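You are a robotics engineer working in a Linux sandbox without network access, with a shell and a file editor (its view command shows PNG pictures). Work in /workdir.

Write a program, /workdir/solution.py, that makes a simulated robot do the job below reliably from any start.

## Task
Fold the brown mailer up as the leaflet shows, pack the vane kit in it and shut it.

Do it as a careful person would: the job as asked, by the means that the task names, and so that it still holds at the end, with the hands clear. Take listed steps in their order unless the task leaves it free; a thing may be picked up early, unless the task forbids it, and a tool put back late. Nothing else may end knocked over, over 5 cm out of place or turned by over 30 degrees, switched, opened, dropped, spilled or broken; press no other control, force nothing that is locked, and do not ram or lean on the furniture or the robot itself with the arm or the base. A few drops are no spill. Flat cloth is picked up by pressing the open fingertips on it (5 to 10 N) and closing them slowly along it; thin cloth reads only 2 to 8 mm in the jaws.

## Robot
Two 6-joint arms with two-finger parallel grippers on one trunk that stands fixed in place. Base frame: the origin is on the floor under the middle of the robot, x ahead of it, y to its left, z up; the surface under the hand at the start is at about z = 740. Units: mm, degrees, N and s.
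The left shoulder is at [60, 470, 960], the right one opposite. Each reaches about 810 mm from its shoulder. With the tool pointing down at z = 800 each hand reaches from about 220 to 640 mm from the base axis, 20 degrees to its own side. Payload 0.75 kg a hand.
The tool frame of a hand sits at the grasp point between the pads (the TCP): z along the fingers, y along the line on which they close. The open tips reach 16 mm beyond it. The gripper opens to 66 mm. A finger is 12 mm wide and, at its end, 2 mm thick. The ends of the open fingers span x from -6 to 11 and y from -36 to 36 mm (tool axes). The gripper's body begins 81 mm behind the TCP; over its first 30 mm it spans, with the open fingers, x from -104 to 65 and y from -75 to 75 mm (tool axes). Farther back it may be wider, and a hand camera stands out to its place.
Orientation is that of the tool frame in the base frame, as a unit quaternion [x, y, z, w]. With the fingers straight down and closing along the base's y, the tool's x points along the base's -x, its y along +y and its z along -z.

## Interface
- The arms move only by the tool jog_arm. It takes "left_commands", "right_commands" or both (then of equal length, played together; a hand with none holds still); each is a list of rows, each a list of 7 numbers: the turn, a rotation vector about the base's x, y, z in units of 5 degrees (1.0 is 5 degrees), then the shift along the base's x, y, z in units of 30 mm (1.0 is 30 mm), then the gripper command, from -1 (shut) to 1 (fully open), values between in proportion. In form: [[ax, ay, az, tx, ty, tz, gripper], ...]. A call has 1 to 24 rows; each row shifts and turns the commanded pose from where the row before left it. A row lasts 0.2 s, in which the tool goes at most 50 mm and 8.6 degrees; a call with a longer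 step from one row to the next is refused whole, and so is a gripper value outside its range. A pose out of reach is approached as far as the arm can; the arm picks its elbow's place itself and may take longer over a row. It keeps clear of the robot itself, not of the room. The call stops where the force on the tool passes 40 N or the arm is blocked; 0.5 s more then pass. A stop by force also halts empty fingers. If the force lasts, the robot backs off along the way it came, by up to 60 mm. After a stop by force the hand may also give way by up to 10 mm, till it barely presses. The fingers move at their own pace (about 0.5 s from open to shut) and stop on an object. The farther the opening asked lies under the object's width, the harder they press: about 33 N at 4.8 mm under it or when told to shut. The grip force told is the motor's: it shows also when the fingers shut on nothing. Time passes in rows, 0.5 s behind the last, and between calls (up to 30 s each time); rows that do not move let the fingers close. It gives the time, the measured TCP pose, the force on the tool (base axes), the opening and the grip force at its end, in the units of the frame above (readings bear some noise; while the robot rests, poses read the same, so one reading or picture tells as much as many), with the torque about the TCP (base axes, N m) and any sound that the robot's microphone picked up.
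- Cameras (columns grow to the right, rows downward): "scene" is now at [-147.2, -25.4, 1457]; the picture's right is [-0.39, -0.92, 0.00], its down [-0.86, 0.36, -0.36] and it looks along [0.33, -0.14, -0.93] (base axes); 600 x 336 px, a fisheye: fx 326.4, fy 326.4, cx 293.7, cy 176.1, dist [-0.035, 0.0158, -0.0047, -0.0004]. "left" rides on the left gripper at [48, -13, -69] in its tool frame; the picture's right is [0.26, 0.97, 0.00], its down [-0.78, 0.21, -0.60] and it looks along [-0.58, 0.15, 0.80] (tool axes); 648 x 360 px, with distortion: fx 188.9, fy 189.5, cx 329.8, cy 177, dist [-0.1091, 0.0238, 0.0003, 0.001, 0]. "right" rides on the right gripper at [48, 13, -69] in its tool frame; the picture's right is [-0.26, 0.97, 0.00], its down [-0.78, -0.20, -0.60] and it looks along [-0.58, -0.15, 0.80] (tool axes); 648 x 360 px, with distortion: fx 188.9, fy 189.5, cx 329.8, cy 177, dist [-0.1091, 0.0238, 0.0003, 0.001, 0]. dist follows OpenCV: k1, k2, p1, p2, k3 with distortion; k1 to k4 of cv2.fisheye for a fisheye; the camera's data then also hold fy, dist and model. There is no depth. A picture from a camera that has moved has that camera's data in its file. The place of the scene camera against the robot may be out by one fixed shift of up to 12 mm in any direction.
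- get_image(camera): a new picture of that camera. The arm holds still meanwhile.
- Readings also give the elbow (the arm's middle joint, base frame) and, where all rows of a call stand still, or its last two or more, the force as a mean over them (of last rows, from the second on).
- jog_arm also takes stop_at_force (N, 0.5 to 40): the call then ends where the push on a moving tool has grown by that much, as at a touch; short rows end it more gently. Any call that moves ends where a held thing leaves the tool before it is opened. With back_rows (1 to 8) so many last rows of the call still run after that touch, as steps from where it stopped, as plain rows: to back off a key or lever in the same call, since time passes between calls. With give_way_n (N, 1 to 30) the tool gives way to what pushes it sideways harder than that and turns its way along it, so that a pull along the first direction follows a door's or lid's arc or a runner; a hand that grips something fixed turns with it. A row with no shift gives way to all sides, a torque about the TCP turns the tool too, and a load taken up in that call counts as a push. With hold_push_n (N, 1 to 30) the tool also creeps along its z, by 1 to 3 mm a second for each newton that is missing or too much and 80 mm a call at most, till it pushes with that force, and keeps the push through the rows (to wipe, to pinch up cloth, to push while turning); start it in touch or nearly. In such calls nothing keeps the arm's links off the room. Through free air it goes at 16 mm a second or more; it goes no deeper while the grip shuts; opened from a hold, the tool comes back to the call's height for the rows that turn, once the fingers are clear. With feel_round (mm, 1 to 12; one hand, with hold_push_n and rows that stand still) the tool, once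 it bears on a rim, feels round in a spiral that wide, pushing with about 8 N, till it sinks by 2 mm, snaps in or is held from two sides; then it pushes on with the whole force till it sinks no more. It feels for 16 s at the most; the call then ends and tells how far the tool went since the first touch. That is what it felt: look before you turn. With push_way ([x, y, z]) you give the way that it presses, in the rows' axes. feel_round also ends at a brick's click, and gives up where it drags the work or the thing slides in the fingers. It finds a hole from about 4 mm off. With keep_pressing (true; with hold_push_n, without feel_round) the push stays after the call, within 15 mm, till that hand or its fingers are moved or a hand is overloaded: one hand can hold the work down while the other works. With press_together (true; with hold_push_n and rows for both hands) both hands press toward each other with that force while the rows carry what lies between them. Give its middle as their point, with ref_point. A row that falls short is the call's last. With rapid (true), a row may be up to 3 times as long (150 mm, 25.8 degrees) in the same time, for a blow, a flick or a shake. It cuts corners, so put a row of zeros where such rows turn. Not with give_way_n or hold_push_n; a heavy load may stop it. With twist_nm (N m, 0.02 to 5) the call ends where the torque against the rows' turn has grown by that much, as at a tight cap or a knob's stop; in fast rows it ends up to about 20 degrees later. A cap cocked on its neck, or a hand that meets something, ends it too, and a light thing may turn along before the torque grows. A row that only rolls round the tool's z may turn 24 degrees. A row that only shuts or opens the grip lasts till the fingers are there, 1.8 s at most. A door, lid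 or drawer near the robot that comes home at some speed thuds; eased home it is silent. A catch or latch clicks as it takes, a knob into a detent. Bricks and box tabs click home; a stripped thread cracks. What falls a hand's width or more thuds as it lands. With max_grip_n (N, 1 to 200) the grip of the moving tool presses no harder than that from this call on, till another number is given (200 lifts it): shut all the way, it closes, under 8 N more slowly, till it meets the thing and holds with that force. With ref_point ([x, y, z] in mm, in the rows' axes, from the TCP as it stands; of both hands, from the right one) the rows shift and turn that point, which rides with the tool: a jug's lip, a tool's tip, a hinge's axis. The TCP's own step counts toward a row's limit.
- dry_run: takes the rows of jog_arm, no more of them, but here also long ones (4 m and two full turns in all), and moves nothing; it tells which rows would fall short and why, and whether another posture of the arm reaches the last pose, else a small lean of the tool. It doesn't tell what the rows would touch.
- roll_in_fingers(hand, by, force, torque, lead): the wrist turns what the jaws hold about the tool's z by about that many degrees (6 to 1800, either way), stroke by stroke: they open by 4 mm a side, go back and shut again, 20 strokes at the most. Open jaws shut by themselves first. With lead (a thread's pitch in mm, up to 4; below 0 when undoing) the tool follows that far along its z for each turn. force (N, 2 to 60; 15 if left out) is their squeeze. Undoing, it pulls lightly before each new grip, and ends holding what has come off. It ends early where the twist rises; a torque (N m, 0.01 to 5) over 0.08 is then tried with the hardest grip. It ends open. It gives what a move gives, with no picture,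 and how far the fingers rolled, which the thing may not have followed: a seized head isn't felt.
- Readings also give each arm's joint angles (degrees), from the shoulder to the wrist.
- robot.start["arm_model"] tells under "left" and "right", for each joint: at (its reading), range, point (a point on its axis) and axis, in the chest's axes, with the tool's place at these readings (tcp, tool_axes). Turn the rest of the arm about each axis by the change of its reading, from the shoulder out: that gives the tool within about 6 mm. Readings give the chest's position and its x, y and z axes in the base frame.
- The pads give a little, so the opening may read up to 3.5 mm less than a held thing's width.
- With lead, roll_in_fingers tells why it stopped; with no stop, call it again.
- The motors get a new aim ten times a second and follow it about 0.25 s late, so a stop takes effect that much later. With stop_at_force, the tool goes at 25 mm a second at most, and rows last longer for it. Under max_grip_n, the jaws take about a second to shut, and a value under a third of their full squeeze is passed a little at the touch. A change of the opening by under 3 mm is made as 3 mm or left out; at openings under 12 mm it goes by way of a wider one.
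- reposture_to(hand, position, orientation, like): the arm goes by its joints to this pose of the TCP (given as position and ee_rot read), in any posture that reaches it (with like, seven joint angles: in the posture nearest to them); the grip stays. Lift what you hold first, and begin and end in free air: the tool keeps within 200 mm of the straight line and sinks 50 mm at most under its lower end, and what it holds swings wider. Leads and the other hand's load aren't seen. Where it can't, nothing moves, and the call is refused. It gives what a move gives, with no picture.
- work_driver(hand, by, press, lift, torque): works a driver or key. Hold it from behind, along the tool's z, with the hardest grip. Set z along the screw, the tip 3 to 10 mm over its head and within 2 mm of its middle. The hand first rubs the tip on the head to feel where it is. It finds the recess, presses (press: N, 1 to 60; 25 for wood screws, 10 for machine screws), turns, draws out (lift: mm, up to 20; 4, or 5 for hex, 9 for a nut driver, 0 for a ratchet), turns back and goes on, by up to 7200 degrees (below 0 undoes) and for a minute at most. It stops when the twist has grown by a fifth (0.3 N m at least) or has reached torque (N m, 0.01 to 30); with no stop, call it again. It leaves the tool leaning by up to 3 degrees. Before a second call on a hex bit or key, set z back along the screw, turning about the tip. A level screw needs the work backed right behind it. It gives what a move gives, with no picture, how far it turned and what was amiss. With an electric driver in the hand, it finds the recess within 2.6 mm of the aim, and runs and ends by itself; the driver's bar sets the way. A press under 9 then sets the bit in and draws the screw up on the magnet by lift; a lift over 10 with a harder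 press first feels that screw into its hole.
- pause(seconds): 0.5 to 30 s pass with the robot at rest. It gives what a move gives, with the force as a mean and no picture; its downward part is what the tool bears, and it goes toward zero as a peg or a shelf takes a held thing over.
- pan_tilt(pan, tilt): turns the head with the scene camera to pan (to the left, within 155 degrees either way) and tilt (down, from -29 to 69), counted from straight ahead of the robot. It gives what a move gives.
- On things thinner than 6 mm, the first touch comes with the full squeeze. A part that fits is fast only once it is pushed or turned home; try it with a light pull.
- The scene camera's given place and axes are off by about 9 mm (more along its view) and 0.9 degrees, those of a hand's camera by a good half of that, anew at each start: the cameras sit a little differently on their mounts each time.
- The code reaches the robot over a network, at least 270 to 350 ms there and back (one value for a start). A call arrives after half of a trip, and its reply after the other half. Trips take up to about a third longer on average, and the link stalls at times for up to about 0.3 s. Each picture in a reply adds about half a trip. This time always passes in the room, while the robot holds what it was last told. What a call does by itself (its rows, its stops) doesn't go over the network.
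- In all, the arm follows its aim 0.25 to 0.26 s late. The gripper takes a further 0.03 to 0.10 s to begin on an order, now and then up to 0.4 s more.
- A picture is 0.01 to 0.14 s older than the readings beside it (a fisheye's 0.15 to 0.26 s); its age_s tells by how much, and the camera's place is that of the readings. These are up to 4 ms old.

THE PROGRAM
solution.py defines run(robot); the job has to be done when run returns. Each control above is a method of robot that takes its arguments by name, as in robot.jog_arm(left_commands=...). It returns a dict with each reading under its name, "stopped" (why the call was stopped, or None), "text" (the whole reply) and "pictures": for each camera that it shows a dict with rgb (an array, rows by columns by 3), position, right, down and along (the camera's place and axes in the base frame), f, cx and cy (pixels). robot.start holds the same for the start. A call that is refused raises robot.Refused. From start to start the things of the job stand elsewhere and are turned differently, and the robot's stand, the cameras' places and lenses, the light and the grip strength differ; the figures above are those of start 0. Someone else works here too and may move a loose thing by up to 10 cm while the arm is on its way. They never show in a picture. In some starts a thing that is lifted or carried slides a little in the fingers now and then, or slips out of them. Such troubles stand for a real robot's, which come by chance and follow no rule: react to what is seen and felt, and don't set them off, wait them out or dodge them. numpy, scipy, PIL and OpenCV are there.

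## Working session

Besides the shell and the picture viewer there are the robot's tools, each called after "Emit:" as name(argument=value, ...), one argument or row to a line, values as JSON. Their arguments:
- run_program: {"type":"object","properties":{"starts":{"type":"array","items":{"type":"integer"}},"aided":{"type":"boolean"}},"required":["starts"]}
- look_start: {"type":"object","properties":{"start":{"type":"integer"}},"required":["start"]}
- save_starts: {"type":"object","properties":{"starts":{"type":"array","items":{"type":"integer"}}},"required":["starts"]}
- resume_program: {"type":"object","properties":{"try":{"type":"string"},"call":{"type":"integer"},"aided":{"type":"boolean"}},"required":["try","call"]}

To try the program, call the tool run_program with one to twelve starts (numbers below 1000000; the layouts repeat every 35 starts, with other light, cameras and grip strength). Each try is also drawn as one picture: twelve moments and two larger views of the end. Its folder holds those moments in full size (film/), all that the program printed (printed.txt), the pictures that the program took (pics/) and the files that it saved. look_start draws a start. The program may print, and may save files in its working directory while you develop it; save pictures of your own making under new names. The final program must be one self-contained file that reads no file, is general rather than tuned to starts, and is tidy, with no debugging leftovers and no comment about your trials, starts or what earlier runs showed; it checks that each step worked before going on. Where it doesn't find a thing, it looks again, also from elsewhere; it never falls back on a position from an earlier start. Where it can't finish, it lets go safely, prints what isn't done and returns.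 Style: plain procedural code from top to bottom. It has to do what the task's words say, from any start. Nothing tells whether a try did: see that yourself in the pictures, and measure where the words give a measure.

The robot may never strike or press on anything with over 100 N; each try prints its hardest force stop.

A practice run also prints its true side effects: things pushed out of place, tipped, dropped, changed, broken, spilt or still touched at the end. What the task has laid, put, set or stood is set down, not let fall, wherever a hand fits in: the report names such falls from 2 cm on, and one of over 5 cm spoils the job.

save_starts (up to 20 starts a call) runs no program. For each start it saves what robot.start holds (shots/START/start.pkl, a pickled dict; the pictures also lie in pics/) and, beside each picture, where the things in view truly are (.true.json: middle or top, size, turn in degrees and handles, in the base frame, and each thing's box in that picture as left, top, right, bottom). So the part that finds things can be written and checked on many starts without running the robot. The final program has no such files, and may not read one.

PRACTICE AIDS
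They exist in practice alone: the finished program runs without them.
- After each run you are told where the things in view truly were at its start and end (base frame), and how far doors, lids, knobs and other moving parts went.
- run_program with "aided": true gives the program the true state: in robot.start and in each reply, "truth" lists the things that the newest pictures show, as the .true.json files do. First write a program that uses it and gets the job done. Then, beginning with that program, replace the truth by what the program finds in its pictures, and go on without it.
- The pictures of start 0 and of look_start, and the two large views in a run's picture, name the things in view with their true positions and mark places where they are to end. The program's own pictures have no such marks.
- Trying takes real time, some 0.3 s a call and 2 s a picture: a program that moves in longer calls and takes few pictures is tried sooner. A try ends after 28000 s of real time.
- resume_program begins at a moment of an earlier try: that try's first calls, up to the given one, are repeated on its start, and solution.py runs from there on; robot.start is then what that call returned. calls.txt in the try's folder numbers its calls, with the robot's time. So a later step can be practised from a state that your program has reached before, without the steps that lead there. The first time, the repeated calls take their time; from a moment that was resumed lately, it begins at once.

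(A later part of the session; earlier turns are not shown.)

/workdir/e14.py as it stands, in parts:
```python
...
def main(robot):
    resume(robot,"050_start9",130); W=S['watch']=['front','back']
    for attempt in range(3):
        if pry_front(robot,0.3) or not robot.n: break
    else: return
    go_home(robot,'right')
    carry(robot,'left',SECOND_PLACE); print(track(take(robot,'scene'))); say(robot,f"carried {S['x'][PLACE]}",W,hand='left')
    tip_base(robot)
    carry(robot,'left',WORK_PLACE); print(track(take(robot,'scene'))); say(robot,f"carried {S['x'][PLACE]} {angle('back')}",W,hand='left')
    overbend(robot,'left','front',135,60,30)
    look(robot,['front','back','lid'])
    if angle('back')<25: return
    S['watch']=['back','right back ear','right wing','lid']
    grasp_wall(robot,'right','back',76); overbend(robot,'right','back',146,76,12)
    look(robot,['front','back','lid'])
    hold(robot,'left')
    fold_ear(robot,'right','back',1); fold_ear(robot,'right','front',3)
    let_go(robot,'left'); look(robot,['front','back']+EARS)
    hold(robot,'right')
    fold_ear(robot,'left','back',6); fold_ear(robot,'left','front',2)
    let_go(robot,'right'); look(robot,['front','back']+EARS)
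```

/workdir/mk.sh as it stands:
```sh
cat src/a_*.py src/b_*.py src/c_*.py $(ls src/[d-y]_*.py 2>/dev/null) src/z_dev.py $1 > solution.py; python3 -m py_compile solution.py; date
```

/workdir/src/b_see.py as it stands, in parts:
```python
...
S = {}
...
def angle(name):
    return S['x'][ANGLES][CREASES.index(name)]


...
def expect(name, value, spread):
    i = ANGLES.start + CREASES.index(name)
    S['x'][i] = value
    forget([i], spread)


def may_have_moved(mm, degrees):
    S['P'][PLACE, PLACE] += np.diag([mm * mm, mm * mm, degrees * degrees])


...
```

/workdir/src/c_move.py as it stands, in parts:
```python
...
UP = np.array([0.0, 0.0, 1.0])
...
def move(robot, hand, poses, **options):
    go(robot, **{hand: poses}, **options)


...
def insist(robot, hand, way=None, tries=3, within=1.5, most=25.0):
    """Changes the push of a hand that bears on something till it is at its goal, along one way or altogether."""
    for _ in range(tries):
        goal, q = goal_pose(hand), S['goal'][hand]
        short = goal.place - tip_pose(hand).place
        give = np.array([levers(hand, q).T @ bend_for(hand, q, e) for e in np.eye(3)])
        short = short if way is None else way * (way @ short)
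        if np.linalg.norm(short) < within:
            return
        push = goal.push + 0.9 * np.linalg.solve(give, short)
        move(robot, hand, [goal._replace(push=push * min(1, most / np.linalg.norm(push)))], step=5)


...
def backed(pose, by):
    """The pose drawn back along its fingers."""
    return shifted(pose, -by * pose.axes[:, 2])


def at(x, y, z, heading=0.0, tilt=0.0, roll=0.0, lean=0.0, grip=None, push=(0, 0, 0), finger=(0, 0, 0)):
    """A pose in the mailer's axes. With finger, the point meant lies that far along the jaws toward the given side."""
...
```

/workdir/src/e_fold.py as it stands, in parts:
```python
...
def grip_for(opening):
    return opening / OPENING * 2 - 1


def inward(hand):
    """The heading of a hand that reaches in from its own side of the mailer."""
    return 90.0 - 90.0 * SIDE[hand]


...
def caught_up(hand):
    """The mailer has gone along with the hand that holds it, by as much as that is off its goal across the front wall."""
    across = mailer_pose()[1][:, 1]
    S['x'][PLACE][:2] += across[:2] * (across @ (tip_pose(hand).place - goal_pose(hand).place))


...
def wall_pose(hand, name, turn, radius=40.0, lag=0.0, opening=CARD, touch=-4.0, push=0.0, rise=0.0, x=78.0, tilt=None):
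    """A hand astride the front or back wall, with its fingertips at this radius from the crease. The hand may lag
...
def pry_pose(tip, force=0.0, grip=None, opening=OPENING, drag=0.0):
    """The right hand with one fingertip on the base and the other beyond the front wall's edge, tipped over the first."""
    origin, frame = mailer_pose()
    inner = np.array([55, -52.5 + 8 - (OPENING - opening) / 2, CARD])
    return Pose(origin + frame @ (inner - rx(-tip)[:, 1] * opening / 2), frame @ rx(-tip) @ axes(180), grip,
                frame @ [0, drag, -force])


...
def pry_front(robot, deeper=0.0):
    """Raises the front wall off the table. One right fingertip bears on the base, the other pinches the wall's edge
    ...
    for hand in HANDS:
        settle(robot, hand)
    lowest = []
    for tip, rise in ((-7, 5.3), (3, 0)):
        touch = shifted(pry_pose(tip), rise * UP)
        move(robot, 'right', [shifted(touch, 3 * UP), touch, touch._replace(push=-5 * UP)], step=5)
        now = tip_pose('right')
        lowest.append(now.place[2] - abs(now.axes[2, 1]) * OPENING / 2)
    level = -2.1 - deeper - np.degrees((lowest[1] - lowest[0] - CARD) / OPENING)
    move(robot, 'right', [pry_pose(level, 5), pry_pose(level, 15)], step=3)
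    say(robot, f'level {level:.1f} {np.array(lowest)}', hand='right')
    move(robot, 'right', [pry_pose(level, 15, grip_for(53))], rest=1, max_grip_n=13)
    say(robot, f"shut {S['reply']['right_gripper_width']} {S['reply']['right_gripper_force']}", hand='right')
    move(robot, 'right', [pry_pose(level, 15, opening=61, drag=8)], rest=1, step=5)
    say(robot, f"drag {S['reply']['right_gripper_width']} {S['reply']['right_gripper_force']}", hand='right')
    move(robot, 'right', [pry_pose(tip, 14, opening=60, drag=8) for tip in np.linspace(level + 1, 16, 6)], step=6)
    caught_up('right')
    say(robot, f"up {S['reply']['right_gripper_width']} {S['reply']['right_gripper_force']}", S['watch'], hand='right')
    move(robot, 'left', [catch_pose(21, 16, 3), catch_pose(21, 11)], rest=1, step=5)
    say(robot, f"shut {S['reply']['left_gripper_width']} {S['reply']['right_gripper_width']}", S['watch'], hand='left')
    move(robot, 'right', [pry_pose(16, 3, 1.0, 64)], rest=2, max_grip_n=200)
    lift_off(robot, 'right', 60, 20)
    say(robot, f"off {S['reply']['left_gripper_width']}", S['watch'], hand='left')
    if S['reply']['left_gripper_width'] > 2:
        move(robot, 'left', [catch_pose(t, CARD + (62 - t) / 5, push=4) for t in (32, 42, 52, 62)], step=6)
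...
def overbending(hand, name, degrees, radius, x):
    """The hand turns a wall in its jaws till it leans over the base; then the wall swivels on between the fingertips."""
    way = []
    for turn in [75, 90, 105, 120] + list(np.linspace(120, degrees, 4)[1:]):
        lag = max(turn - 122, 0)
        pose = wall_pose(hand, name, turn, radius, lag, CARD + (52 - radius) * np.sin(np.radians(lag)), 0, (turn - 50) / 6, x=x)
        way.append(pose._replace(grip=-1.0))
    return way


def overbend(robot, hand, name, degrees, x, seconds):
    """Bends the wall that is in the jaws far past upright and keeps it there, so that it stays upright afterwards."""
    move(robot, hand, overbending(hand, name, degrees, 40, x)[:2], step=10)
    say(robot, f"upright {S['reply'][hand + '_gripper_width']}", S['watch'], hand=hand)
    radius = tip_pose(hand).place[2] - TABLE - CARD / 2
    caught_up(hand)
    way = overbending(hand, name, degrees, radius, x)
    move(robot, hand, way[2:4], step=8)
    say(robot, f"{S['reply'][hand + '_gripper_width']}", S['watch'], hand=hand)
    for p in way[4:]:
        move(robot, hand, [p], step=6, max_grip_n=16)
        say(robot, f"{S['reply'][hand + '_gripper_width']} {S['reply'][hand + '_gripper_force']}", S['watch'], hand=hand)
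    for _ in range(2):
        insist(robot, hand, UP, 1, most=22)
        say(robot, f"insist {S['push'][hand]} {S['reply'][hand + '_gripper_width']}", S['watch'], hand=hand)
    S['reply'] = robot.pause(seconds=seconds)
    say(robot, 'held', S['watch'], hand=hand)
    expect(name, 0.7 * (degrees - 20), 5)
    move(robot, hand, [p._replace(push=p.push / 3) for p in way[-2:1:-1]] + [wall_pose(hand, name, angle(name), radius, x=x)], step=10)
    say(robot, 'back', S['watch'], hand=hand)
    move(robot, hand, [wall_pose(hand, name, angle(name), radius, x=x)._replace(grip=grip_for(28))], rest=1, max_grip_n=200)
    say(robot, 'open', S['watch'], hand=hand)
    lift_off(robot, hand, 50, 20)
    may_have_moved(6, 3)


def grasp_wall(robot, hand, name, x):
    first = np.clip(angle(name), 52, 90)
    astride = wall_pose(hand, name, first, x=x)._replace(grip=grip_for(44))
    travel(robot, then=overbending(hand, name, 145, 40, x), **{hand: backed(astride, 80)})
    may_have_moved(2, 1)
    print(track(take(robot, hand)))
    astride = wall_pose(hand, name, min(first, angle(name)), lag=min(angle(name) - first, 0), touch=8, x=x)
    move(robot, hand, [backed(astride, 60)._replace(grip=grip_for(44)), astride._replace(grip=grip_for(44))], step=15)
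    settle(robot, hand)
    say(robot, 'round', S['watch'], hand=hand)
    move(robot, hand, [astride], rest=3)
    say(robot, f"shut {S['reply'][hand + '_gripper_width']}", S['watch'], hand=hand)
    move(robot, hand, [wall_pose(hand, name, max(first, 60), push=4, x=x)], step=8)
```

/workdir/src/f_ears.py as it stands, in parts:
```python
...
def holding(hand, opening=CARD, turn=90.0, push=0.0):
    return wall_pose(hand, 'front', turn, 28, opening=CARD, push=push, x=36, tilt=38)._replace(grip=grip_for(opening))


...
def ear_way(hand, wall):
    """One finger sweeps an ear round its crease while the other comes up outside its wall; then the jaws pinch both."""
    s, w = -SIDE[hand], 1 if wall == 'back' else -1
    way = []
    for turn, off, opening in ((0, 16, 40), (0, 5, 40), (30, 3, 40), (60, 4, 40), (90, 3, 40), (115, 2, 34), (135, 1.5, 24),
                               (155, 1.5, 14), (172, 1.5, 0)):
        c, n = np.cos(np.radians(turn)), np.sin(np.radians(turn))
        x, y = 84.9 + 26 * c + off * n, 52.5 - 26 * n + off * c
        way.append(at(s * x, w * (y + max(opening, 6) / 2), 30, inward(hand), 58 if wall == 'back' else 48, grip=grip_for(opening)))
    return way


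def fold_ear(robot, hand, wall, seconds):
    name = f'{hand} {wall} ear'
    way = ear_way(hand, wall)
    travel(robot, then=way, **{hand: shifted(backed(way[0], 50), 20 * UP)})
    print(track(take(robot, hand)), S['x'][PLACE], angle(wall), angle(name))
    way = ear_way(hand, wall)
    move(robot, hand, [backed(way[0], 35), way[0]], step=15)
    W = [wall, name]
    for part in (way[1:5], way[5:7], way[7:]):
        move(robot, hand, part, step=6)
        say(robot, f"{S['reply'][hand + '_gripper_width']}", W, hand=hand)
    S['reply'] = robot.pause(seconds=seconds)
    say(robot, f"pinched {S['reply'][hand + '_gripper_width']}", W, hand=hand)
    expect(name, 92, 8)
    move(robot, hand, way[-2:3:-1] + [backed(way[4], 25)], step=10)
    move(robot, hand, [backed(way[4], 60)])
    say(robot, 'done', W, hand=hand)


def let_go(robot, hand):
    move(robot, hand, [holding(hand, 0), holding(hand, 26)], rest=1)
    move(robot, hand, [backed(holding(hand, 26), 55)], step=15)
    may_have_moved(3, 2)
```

```bash
cd /workdir && python3 - <<'E'
s=open('src/e_fold.py').read()
s=s.replace("level = -2.1 - deeper","level = -1.45 - deeper").replace("max_grip_n=13)","max_grip_n=10.5)")
a=s.index("    move(robot, 'right', [pry_pose(level, 15, opening=61, drag=8)]"); b=s.index("    caught_up('right')")
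s=s[:a]+"""    span = S['reply']['right_gripper_width']
    move(robot, 'right', [pry_pose(tip, 15, opening=span, drag=3) for tip in [level, *np.linspace(level + 1, 16, 6)]], step=6)
"""+s[b:]
s=s.replace("step=6, max_grip_n=16)","step=6, max_grip_n=13)").replace("insist(robot, hand, UP, 1, most=22)","insist(robot, hand, UP, 1, most=24)")
s=s.replace("""    move(robot, hand, [p._replace(push=p.push / 3) for p in way[-2:1:-1]] + [wall_pose(hand, name, angle(name), radius, x=x)], step=10)""",
"""    move(robot, hand, [p._replace(push=p.push / 3) for p in way[-2:1:-1]] + [wall_pose(hand, name, 92, radius, x=x)], step=10)""")
s=s.replace("[wall_pose(hand, name, angle(name), radius, x=x)._replace(grip=grip_for(28))]","[wall_pose(hand, name, 90, radius, x=x)._replace(grip=grip_for(28))]")
s=s.replace("""    astride = wall_pose(hand, name, min(first, angle(name)), lag=min(angle(name) - first, 0), touch=8, x=x)""","""    astride = wall_pose(hand, name, min(first, angle(name)), 46, lag=min(angle(name) - first, 0), touch=8, x=x)""")
s=s.replace("[wall_pose(hand, name, max(first, 60), push=4, x=x)]","[wall_pose(hand, name, max(first, 60), 46, push=4, x=x)]")
s=s.replace("move(robot, hand, overbending(hand, name, degrees, 40, x)[:2], step=10)","move(robot, hand, overbending(hand, name, degrees, 44, x)[:2], step=10)")
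s=s.replace("(52 - radius) * np.sin(np.radians(lag)), 0, (turn - 50) / 6, x=x)","10 * np.sin(np.radians(lag)), 0, (turn - 50) / 5.5, x=x)")
open('src/e_fold.py','w').write(s)
s=open('src/c_move.py').read()
s=s.replace("        push = goal.push + 0.9 * np.linalg.solve(give, short)","        push = goal.push + 0.9 * (np.linalg.solve(give, short) if way is None else short / (way @ give @ way))")
open('src/c_move.py','w').write(s)
s=open('src/f_ears.py').read()
a=s.index("    for turn, off, opening in"); b=s.index("    return way")
s=s[:a]+"""    for turn, radius, off, height, swing, opening in ((0, 36, 15, 14, 28, 40), (0, 36, 4, 14, 28, 40), (25, 36, 3, 14, 20, 40),
                                                      (55, 33, 4, 16, 8, 40), (90, 27, 3, 22, 0, 40), (115, 23, 2, 25, 0, 34),
                                                      (135, 21, 1.5, 25, 0, 24), (155, 20, 1.5, 25, 0, 14), (172, 19, 1.5, 25, 0, 0)):
        c, n = np.cos(np.radians(turn)), np.sin(np.radians(turn))
        x, y = 84.9 + radius * c + off * n, 52.5 - radius * n + off * c
        tilt, swing = (49 + min(turn, 90) / 15, swing) if wall == 'back' else (45, 0)
        way.append(at(s * x, w * y, height, inward(hand) + s * swing, tilt, grip=grip_for(opening), finger=(0, -w * max(opening, 6) / 2, 0)))
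"""+s[b:]
s=s.replace("""    may_have_moved(2, 1)


def ear_way""","""    expect('front', 90, 1.5)
    may_have_moved(2, 1)


def ear_way""")
s=s.replace("    S['reply'] = robot.pause(seconds=seconds)\n","    if seconds:\n        S['reply'] = robot.pause(seconds=seconds)\n").replace("for part in (way[1:5], way[5:7], way[7:]):","for part in (way[1:3], way[3:5], way[5:7], way[7:]):")
s=s.replace("""    move(robot, hand, [backed(holding(hand, 26), 55)], step=15)
""","""    move(robot, hand, [backed(holding(hand, 26), 55)], step=15)
    expect('front', 86, 3)
""")
open('src/f_ears.py','w').write(s)
s=open('e14.py').read()
s=s.replace("pry_front(robot,0.3)","pry_front(robot,0.3*attempt)").replace("'front',135,60,30","'front',146,60,8").replace("146,76,12","147,76,8")
s=s.replace("'right','back',1)","'right','back',0)").replace("'right','front',3)","'right','front',0)").replace("'left','back',6)","'left','back',1)").replace("'left','front',2)","'left','front',1)")
open('e14.py','w').write(s)
E
python3 fake.py e14.py "[352,-3,-143]" | tail -18; sh mk.sh e14.py
```

```text
   reposture left [-31.  -6. 111.   0.  75.  -1.]
   reposture right [  31.   -6.  111. -121.  -82.  105.]
round                r.table=18:rail r.box=14:rail/right wing
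shut 2.5             r.table=18:rail r.box=14:rail/right wing
upright 2.5          r.box=15:rail/right wing
2.5 0.1              r.table=17:cam
back                 r.box=12:rail/right wing
open                 r.box=12:rail/right wing
   reposture right [ 31.  -6. 111.   0.  75.   1.]
[378.   0. -90.] 88  r.box=12:rail/right wing
40.0                 r.table=19:cam
24.0                 r.box=14:rail/right wing
2.5                  r.box=10:rail/right wing
done                 r.box=10:rail/right wing
40.0                 l.table=19:cam
24.0                 l.box=14:rail/left wing
2.5                  l.box=10:rail/left wing
done                 l.box=10:rail/left wing
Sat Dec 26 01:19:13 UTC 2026
```

```bash
cd /workdir && ls && cat e14.py && cat src/e_fold.py src/f_ears.py
```

```text
__pycache__
cam.py
clear.py
d1.py
d2.py
dev.py
e1.py
e10.py
e11.py
e12.py
e13.py
e14.py
e15.py
e16.py
e17.py
e18.py
e2.py
e3.py
e4.py
e5.py
e6.py
e6b.py
e7.py
e8.py
e9.py
ecommon.py
em.py
fake.py
fit0.py
fit1.py
kin.py
lagv.py
lg.py
mk.sh
mont.py
off.py
ov.py
pe.py
pe2.py
pics
runs
servo.py
servo2.py
shots
solution.py
src
start0
stiff.py
t1.py
t_blank.py
t_kit.py
tips.py
tips2.py
top.py
topall.py
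tr.py
v
WIDTH=2.5
EARS=[f'{h} {w} ear' for h in HANDS for w in ('front','back')]
def look(robot,names):
    go_home(robot); take(robot,'scene'); cheat(robot); survey(robot); say(robot,f"{S['x'][PLACE]} "+' '.join(f'{angle(n):.0f}' for n in names),names)
def main(robot):
    resume(robot,"050_start9",130); W=S['watch']=['front','back']
    for attempt in range(3):
        if pry_front(robot,0.3*attempt) or not robot.n: break
    else: return
    go_home(robot,'right')
    carry(robot,'left',SECOND_PLACE); print(track(take(robot,'scene'))); say(robot,f"carried {S['x'][PLACE]}",W,hand='left')
    tip_base(robot)
    carry(robot,'left',WORK_PLACE); print(track(take(robot,'scene'))); say(robot,f"carried {S['x'][PLACE]} {angle('back')}",W,hand='left')
    overbend(robot,'left','front',146,60,8)
    look(robot,['front','back','lid'])
    if angle('back')<25: return
    S['watch']=['back','right back ear','right wing','lid']
    grasp_wall(robot,'right','back',76); overbend(robot,'right','back',147,76,8)
    look(robot,['front','back','lid'])
    hold(robot,'left')
    fold_ear(robot,'right','back',0); fold_ear(robot,'right','front',0)
    let_go(robot,'left'); look(robot,['front','back']+EARS)
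    hold(robot,'right')
    fold_ear(robot,'left','back',1); fold_ear(robot,'left','front',1)
    let_go(robot,'right'); look(robot,['front','back']+EARS)


# ---------------------------------------------------------------- folding the front and the back

def grip_for(opening):
    return opening / OPENING * 2 - 1


def inward(hand):
    """The heading of a hand that reaches in from its own side of the mailer."""
    return 90.0 - 90.0 * SIDE[hand]


def taken_along(pose, place):
    """The pose that goes with the mailer if that is put in another place."""
    turn = rz(place[2] - S['x'][PLACE][2])
    return pose._replace(place=np.r_[place[:2], TABLE] + turn @ (pose.place - mailer_pose()[0]), axes=turn @ pose.axes)


def caught_up(hand):
    """The mailer has gone along with the hand that holds it, by as much as that is off its goal across the front wall."""
    across = mailer_pose()[1][:, 1]
    S['x'][PLACE][:2] += across[:2] * (across @ (tip_pose(hand).place - goal_pose(hand).place))


def lift_off(robot, hand, back=60, rise=30):
    """Takes the push off a hand and draws it away."""
    pose = goal_pose(hand)._replace(push=np.zeros(3))
    move(robot, hand, [pose, backed(pose, 15)], step=12)
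    move(robot, hand, [shifted(backed(pose, back), rise * UP)])


def wall_pose(hand, name, turn, radius=40.0, lag=0.0, opening=CARD, touch=-4.0, push=0.0, rise=0.0, x=78.0, tilt=None):
    """A hand astride the front or back wall, with its fingertips at this radius from the crease. The hand may lag
    behind the wall's turn; its outer finger then meets the wall touch mm up from its tip. The base may rise from the back."""
    side = 1 if name == 'back' else -1
    tilt = tilt or 48.5 + 1.5 * side
    origin, frame = mailer_pose()
    wall, plane = [rx(side * (t - 90) - rise) for t in (turn, turn - lag)]
    crease = [-SIDE[hand] * x, 52.5, CARD / 2] + rx(-rise) @ [0, 52.5 * (side - 1), 0]
    point = crease + wall @ [0, side * CARD / 2, radius + touch] + plane @ [0, -side * opening / 2, -touch]
    grip = grip_for(opening) if opening > 12 else -1.0
    return Pose(origin + frame @ point, frame @ plane @ axes(inward(hand), tilt), grip, -push * UP)


def pry_pose(tip, force=0.0, grip=None, opening=OPENING, drag=0.0):
    """The right hand with one fingertip on the base and the other beyond the front wall's edge, tipped over the first."""
    origin, frame = mailer_pose()
    inner = np.array([55, -52.5 + 8 - (OPENING - opening) / 2, CARD])
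    return Pose(origin + frame @ (inner - rx(-tip)[:, 1] * opening / 2), frame @ rx(-tip) @ axes(180), grip,
                frame @ [0, drag, -force])


def catch_pose(turn, opening, gap=0.0, push=0.0):
    """The left hand with its outer finger under the front wall's edge."""
    pose = wall_pose('left', 'front', turn, lag=turn - 62, opening=opening, touch=13, push=push, x=60)
    return shifted(pose, -gap * mailer_pose()[1][:, 1])


def pry_front(robot, deeper=0.0):
    """Raises the front wall off the table. One right fingertip bears on the base, the other pinches the wall's edge
    against it and takes it up by friction while the hand tips over. The left hand waits beside it, catches the wall
    and turns it up. Tells whether it has the wall."""
    later = [taken_along(p, SECOND_PLACE) for p in tipping()]
    later += [taken_along(p, WORK_PLACE) for p in overbending('left', 'front', 145, 40, 60)]
    travel(robot, then=later, left=backed(catch_pose(22, 40, 11), 55))
    travel(robot, then=[pry_pose(0), pry_pose(30)], right=shifted(pry_pose(0, grip=1.0), 60 * UP))
    may_have_moved(3, 1)
    for hand in HANDS:
        print(track(take(robot, hand)), S['x'][PLACE], angle('front'))
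    go(robot, right=[shifted(pry_pose(-7), 15 * UP)], left=[catch_pose(22, 40, 11)], step=15)
    for hand in HANDS:
        settle(robot, hand)
    lowest = []
    for tip, rise in ((-7, 5.3), (3, 0)):
        touch = shifted(pry_pose(tip), rise * UP)
        move(robot, 'right', [shifted(touch, 3 * UP), touch, touch._replace(push=-5 * UP)], step=5)
        now = tip_pose('right')
        lowest.append(now.place[2] - abs(now.axes[2, 1]) * OPENING / 2)
    level = -1.45 - deeper - np.degrees((lowest[1] - lowest[0] - CARD) / OPENING)
    move(robot, 'right', [pry_pose(level, 5), pry_pose(level, 15)], step=3)
    say(robot, f'level {level:.1f} {np.array(lowest)}', hand='right')
    move(robot, 'right', [pry_pose(level, 15, grip_for(53))], rest=1, max_grip_n=10.5)
    say(robot, f"shut {S['reply']['right_gripper_width']} {S['reply']['right_gripper_force']}", hand='right')
    span = S['reply']['right_gripper_width']
    move(robot, 'right', [pry_pose(tip, 15, opening=span, drag=3) for tip in [level, *np.linspace(level + 1, 16, 6)]], step=6)
    caught_up('right')
    say(robot, f"up {S['reply']['right_gripper_width']} {S['reply']['right_gripper_force']}", S['watch'], hand='right')
    move(robot, 'left', [catch_pose(21, 16, 3), catch_pose(21, 11)], rest=1, step=5)
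    say(robot, f"shut {S['reply']['left_gripper_width']} {S['reply']['right_gripper_width']}", S['watch'], hand='left')
    move(robot, 'right', [pry_pose(16, 3, 1.0, 64)], rest=2, max_grip_n=200)
    lift_off(robot, 'right', 60, 20)
    say(robot, f"off {S['reply']['left_gripper_width']}", S['watch'], hand='left')
    if S['reply']['left_gripper_width'] > 2:
        move(robot, 'left', [catch_pose(t, CARD + (62 - t) / 5, push=4) for t in (32, 42, 52, 62)], step=6)
        say(robot, f"shut {S['reply']['left_gripper_width']}", S['watch'], hand='left')
        if 1 < S['reply']['left_gripper_width'] < 6:
            expect('front', 62, 3)
            return True
    move(robot, 'left', [goal_pose('left')._replace(grip=grip_for(20))])
    lift_off(robot, 'left', 50, 0)
    expect('front', 5, 4)
    may_have_moved(8, 4)
    return False


def carry(robot, hand, place):
    """The hand that holds the mailer takes it along the table to another place."""
    pose = goal_pose(hand)._replace(push=np.zeros(3))
    move(robot, hand, [taken_along(pose, p) for p in np.linspace(S['x'][PLACE], place, 5)], step=10)
    S['x'][PLACE] = place
    may_have_moved(3, 3)


def tipping():
    return [wall_pose('left', 'front', 62 - 0.35 * rise, push=2, rise=rise, x=60) for rise in np.linspace(0, 82, 8)]


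def tip_base(robot):
    """The left hand tips the base up while the right hand holds the back wall down, which bends the back crease."""
    holder = at(55, 70, CARD + 2, 180, 35, -90, 30, grip=-1.0)
    travel(robot, then=[holder], right=shifted(holder, 60 * UP))
    press(robot, 18, right=holder)
    say(robot, 'held', S['watch'], hand='right')
    S['lying'] = 'back'
    expect('back', 82, 3)
    move(robot, 'left', tipping(), step=12)
    S['reply'] = robot.pause(seconds=8)
    say(robot, 'up', S['watch'], hand='left')
    move(robot, 'left', tipping()[:3:-1], step=15)
    lift_off(robot, 'right', 30, 30)
    go_home(robot, 'right')
    S['lying'] = 'base'
    expect('back', 42, 6)
    move(robot, 'left', tipping()[3::-1], step=15)
    say(robot, 'down', S['watch'], hand='left')


def overbending(hand, name, degrees, radius, x):
    """The hand turns a wall in its jaws till it leans over the base; then the wall swivels on between the fingertips."""
    way = []
    for turn in [75, 90, 105, 120] + list(np.linspace(120, degrees, 4)[1:]):
        lag = max(turn - 122, 0)
        pose = wall_pose(hand, name, turn, radius, lag, CARD + 10 * np.sin(np.radians(lag)), 0, (turn - 50) / 5.5, x=x)
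        way.append(pose._replace(grip=-1.0))
    return way


def overbend(robot, hand, name, degrees, x, seconds):
    """Bends the wall that is in the jaws far past upright and keeps it there, so that it stays upright afterwards."""
    move(robot, hand, overbending(hand, name, degrees, 44, x)[:2], step=10)
    say(robot, f"upright {S['reply'][hand + '_gripper_width']}", S['watch'], hand=hand)
    radius = tip_pose(hand).place[2] - TABLE - CARD / 2
    caught_up(hand)
    way = overbending(hand, name, degrees, radius, x)
    move(robot, hand, way[2:4], step=8)
    say(robot, f"{S['reply'][hand + '_gripper_width']}", S['watch'], hand=hand)
    for p in way[4:]:
        move(robot, hand, [p], step=6, max_grip_n=13)
        say(robot, f"{S['reply'][hand + '_gripper_width']} {S['reply'][hand + '_gripper_force']}", S['watch'], hand=hand)
    for _ in range(2):
        insist(robot, hand, UP, 1, most=24)
        say(robot, f"insist {S['push'][hand]} {S['reply'][hand + '_gripper_width']}", S['watch'], hand=hand)
    S['reply'] = robot.pause(seconds=seconds)
    say(robot, 'held', S['watch'], hand=hand)
    expect(name, 0.7 * (degrees - 20), 5)
    move(robot, hand, [p._replace(push=p.push / 3) for p in way[-2:1:-1]] + [wall_pose(hand, name, 92, radius, x=x)], step=10)
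    say(robot, 'back', S['watch'], hand=hand)
    move(robot, hand, [wall_pose(hand, name, 90, radius, x=x)._replace(grip=grip_for(28))], rest=1, max_grip_n=200)
    say(robot, 'open', S['watch'], hand=hand)
    lift_off(robot, hand, 50, 20)
    may_have_moved(6, 3)


def grasp_wall(robot, hand, name, x):
    first = np.clip(angle(name), 52, 90)
    astride = wall_pose(hand, name, first, x=x)._replace(grip=grip_for(44))
    travel(robot, then=overbending(hand, name, 145, 40, x), **{hand: backed(astride, 80)})
    may_have_moved(2, 1)
    print(track(take(robot, hand)))
    astride = wall_pose(hand, name, min(first, angle(name)), 46, lag=min(angle(name) - first, 0), touch=8, x=x)
    move(robot, hand, [backed(astride, 60)._replace(grip=grip_for(44)), astride._replace(grip=grip_for(44))], step=15)
    settle(robot, hand)
    say(robot, 'round', S['watch'], hand=hand)
    move(robot, hand, [astride], rest=3)
    say(robot, f"shut {S['reply'][hand + '_gripper_width']}", S['watch'], hand=hand)
    move(robot, hand, [wall_pose(hand, name, max(first, 60), 46, push=4, x=x)], step=8)


# ---------------------------------------------------------------- the ears

def holding(hand, opening=CARD, turn=90.0, push=0.0):
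    return wall_pose(hand, 'front', turn, 28, opening=CARD, push=push, x=36, tilt=38)._replace(grip=grip_for(opening))


def hold(robot, hand):
    """Takes the front wall deep in the jaws and bears down on it, which keeps the mailer still and that wall upright."""
    turn = np.clip(angle('front'), 70, 90)
    travel(robot, then=[holding(hand)], **{hand: backed(holding(hand, 40, turn), 75)})
    may_have_moved(2, 1)
    print(track(take(robot, hand)), S['x'][PLACE], angle('front'))
    move(robot, hand, [backed(holding(hand, 40, turn), 50), holding(hand, 30, turn)], step=15)
    settle(robot, hand)
    move(robot, hand, [holding(hand, 0, turn)], rest=1, max_grip_n=200)
    move(robot, hand, [holding(hand, 0, push=6)], step=6)
    say(robot, f"hold {S['reply'][hand + '_gripper_width']}", ['front'], hand=hand)
    expect('front', 90, 1.5)
    may_have_moved(2, 1)


def ear_way(hand, wall):
    """One finger sweeps an ear round its crease while the other comes up outside its wall; then the jaws pinch both."""
    s, w = -SIDE[hand], 1 if wall == 'back' else -1
    way = []
    for turn, radius, off, height, swing, opening in ((0, 36, 15, 14, 28, 40), (0, 36, 4, 14, 28, 40), (25, 36, 3, 14, 20, 40),
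                                                      (55, 33, 4, 16, 8, 40), (90, 27, 3, 22, 0, 40), (115, 23, 2, 25, 0, 34),
                                                      (135, 21, 1.5, 25, 0, 24), (155, 20, 1.5, 25, 0, 14), (172, 19, 1.5, 25, 0, 0)):
        c, n = np.cos(np.radians(turn)), np.sin(np.radians(turn))
        x, y = 84.9 + radius * c + off * n, 52.5 - radius * n + off * c
        tilt, swing = (49 + min(turn, 90) / 15, swing) if wall == 'back' else (45, 0)
        way.append(at(s * x, w * y, height, inward(hand) + s * swing, tilt, grip=grip_for(opening), finger=(0, -w * max(opening, 6) / 2, 0)))
    return way


def fold_ear(robot, hand, wall, seconds):
    name = f'{hand} {wall} ear'
    way = ear_way(hand, wall)
    travel(robot, then=way, **{hand: shifted(backed(way[0], 50), 20 * UP)})
    print(track(take(robot, hand)), S['x'][PLACE], angle(wall), angle(name))
    way = ear_way(hand, wall)
    move(robot, hand, [backed(way[0], 35), way[0]], step=15)
    W = [wall, name]
    for part in (way[1:3], way[3:5], way[5:7], way[7:]):
        move(robot, hand, part, step=6)
        say(robot, f"{S['reply'][hand + '_gripper_width']}", W, hand=hand)
    if seconds:
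        S['reply'] = robot.pause(seconds=seconds)
    say(robot, f"pinched {S['reply'][hand + '_gripper_width']}", W, hand=hand)
    expect(name, 92, 8)
    move(robot, hand, way[-2:3:-1] + [backed(way[4], 25)], step=10)
    move(robot, hand, [backed(way[4], 60)])
    say(robot, 'done', W, hand=hand)


def let_go(robot, hand):
    move(robot, hand, [holding(hand, 0), holding(hand, 26)], rest=1)
    move(robot, hand, [backed(holding(hand, 26), 55)], step=15)
    expect('front', 86, 3)
    may_have_moved(3, 2)
```

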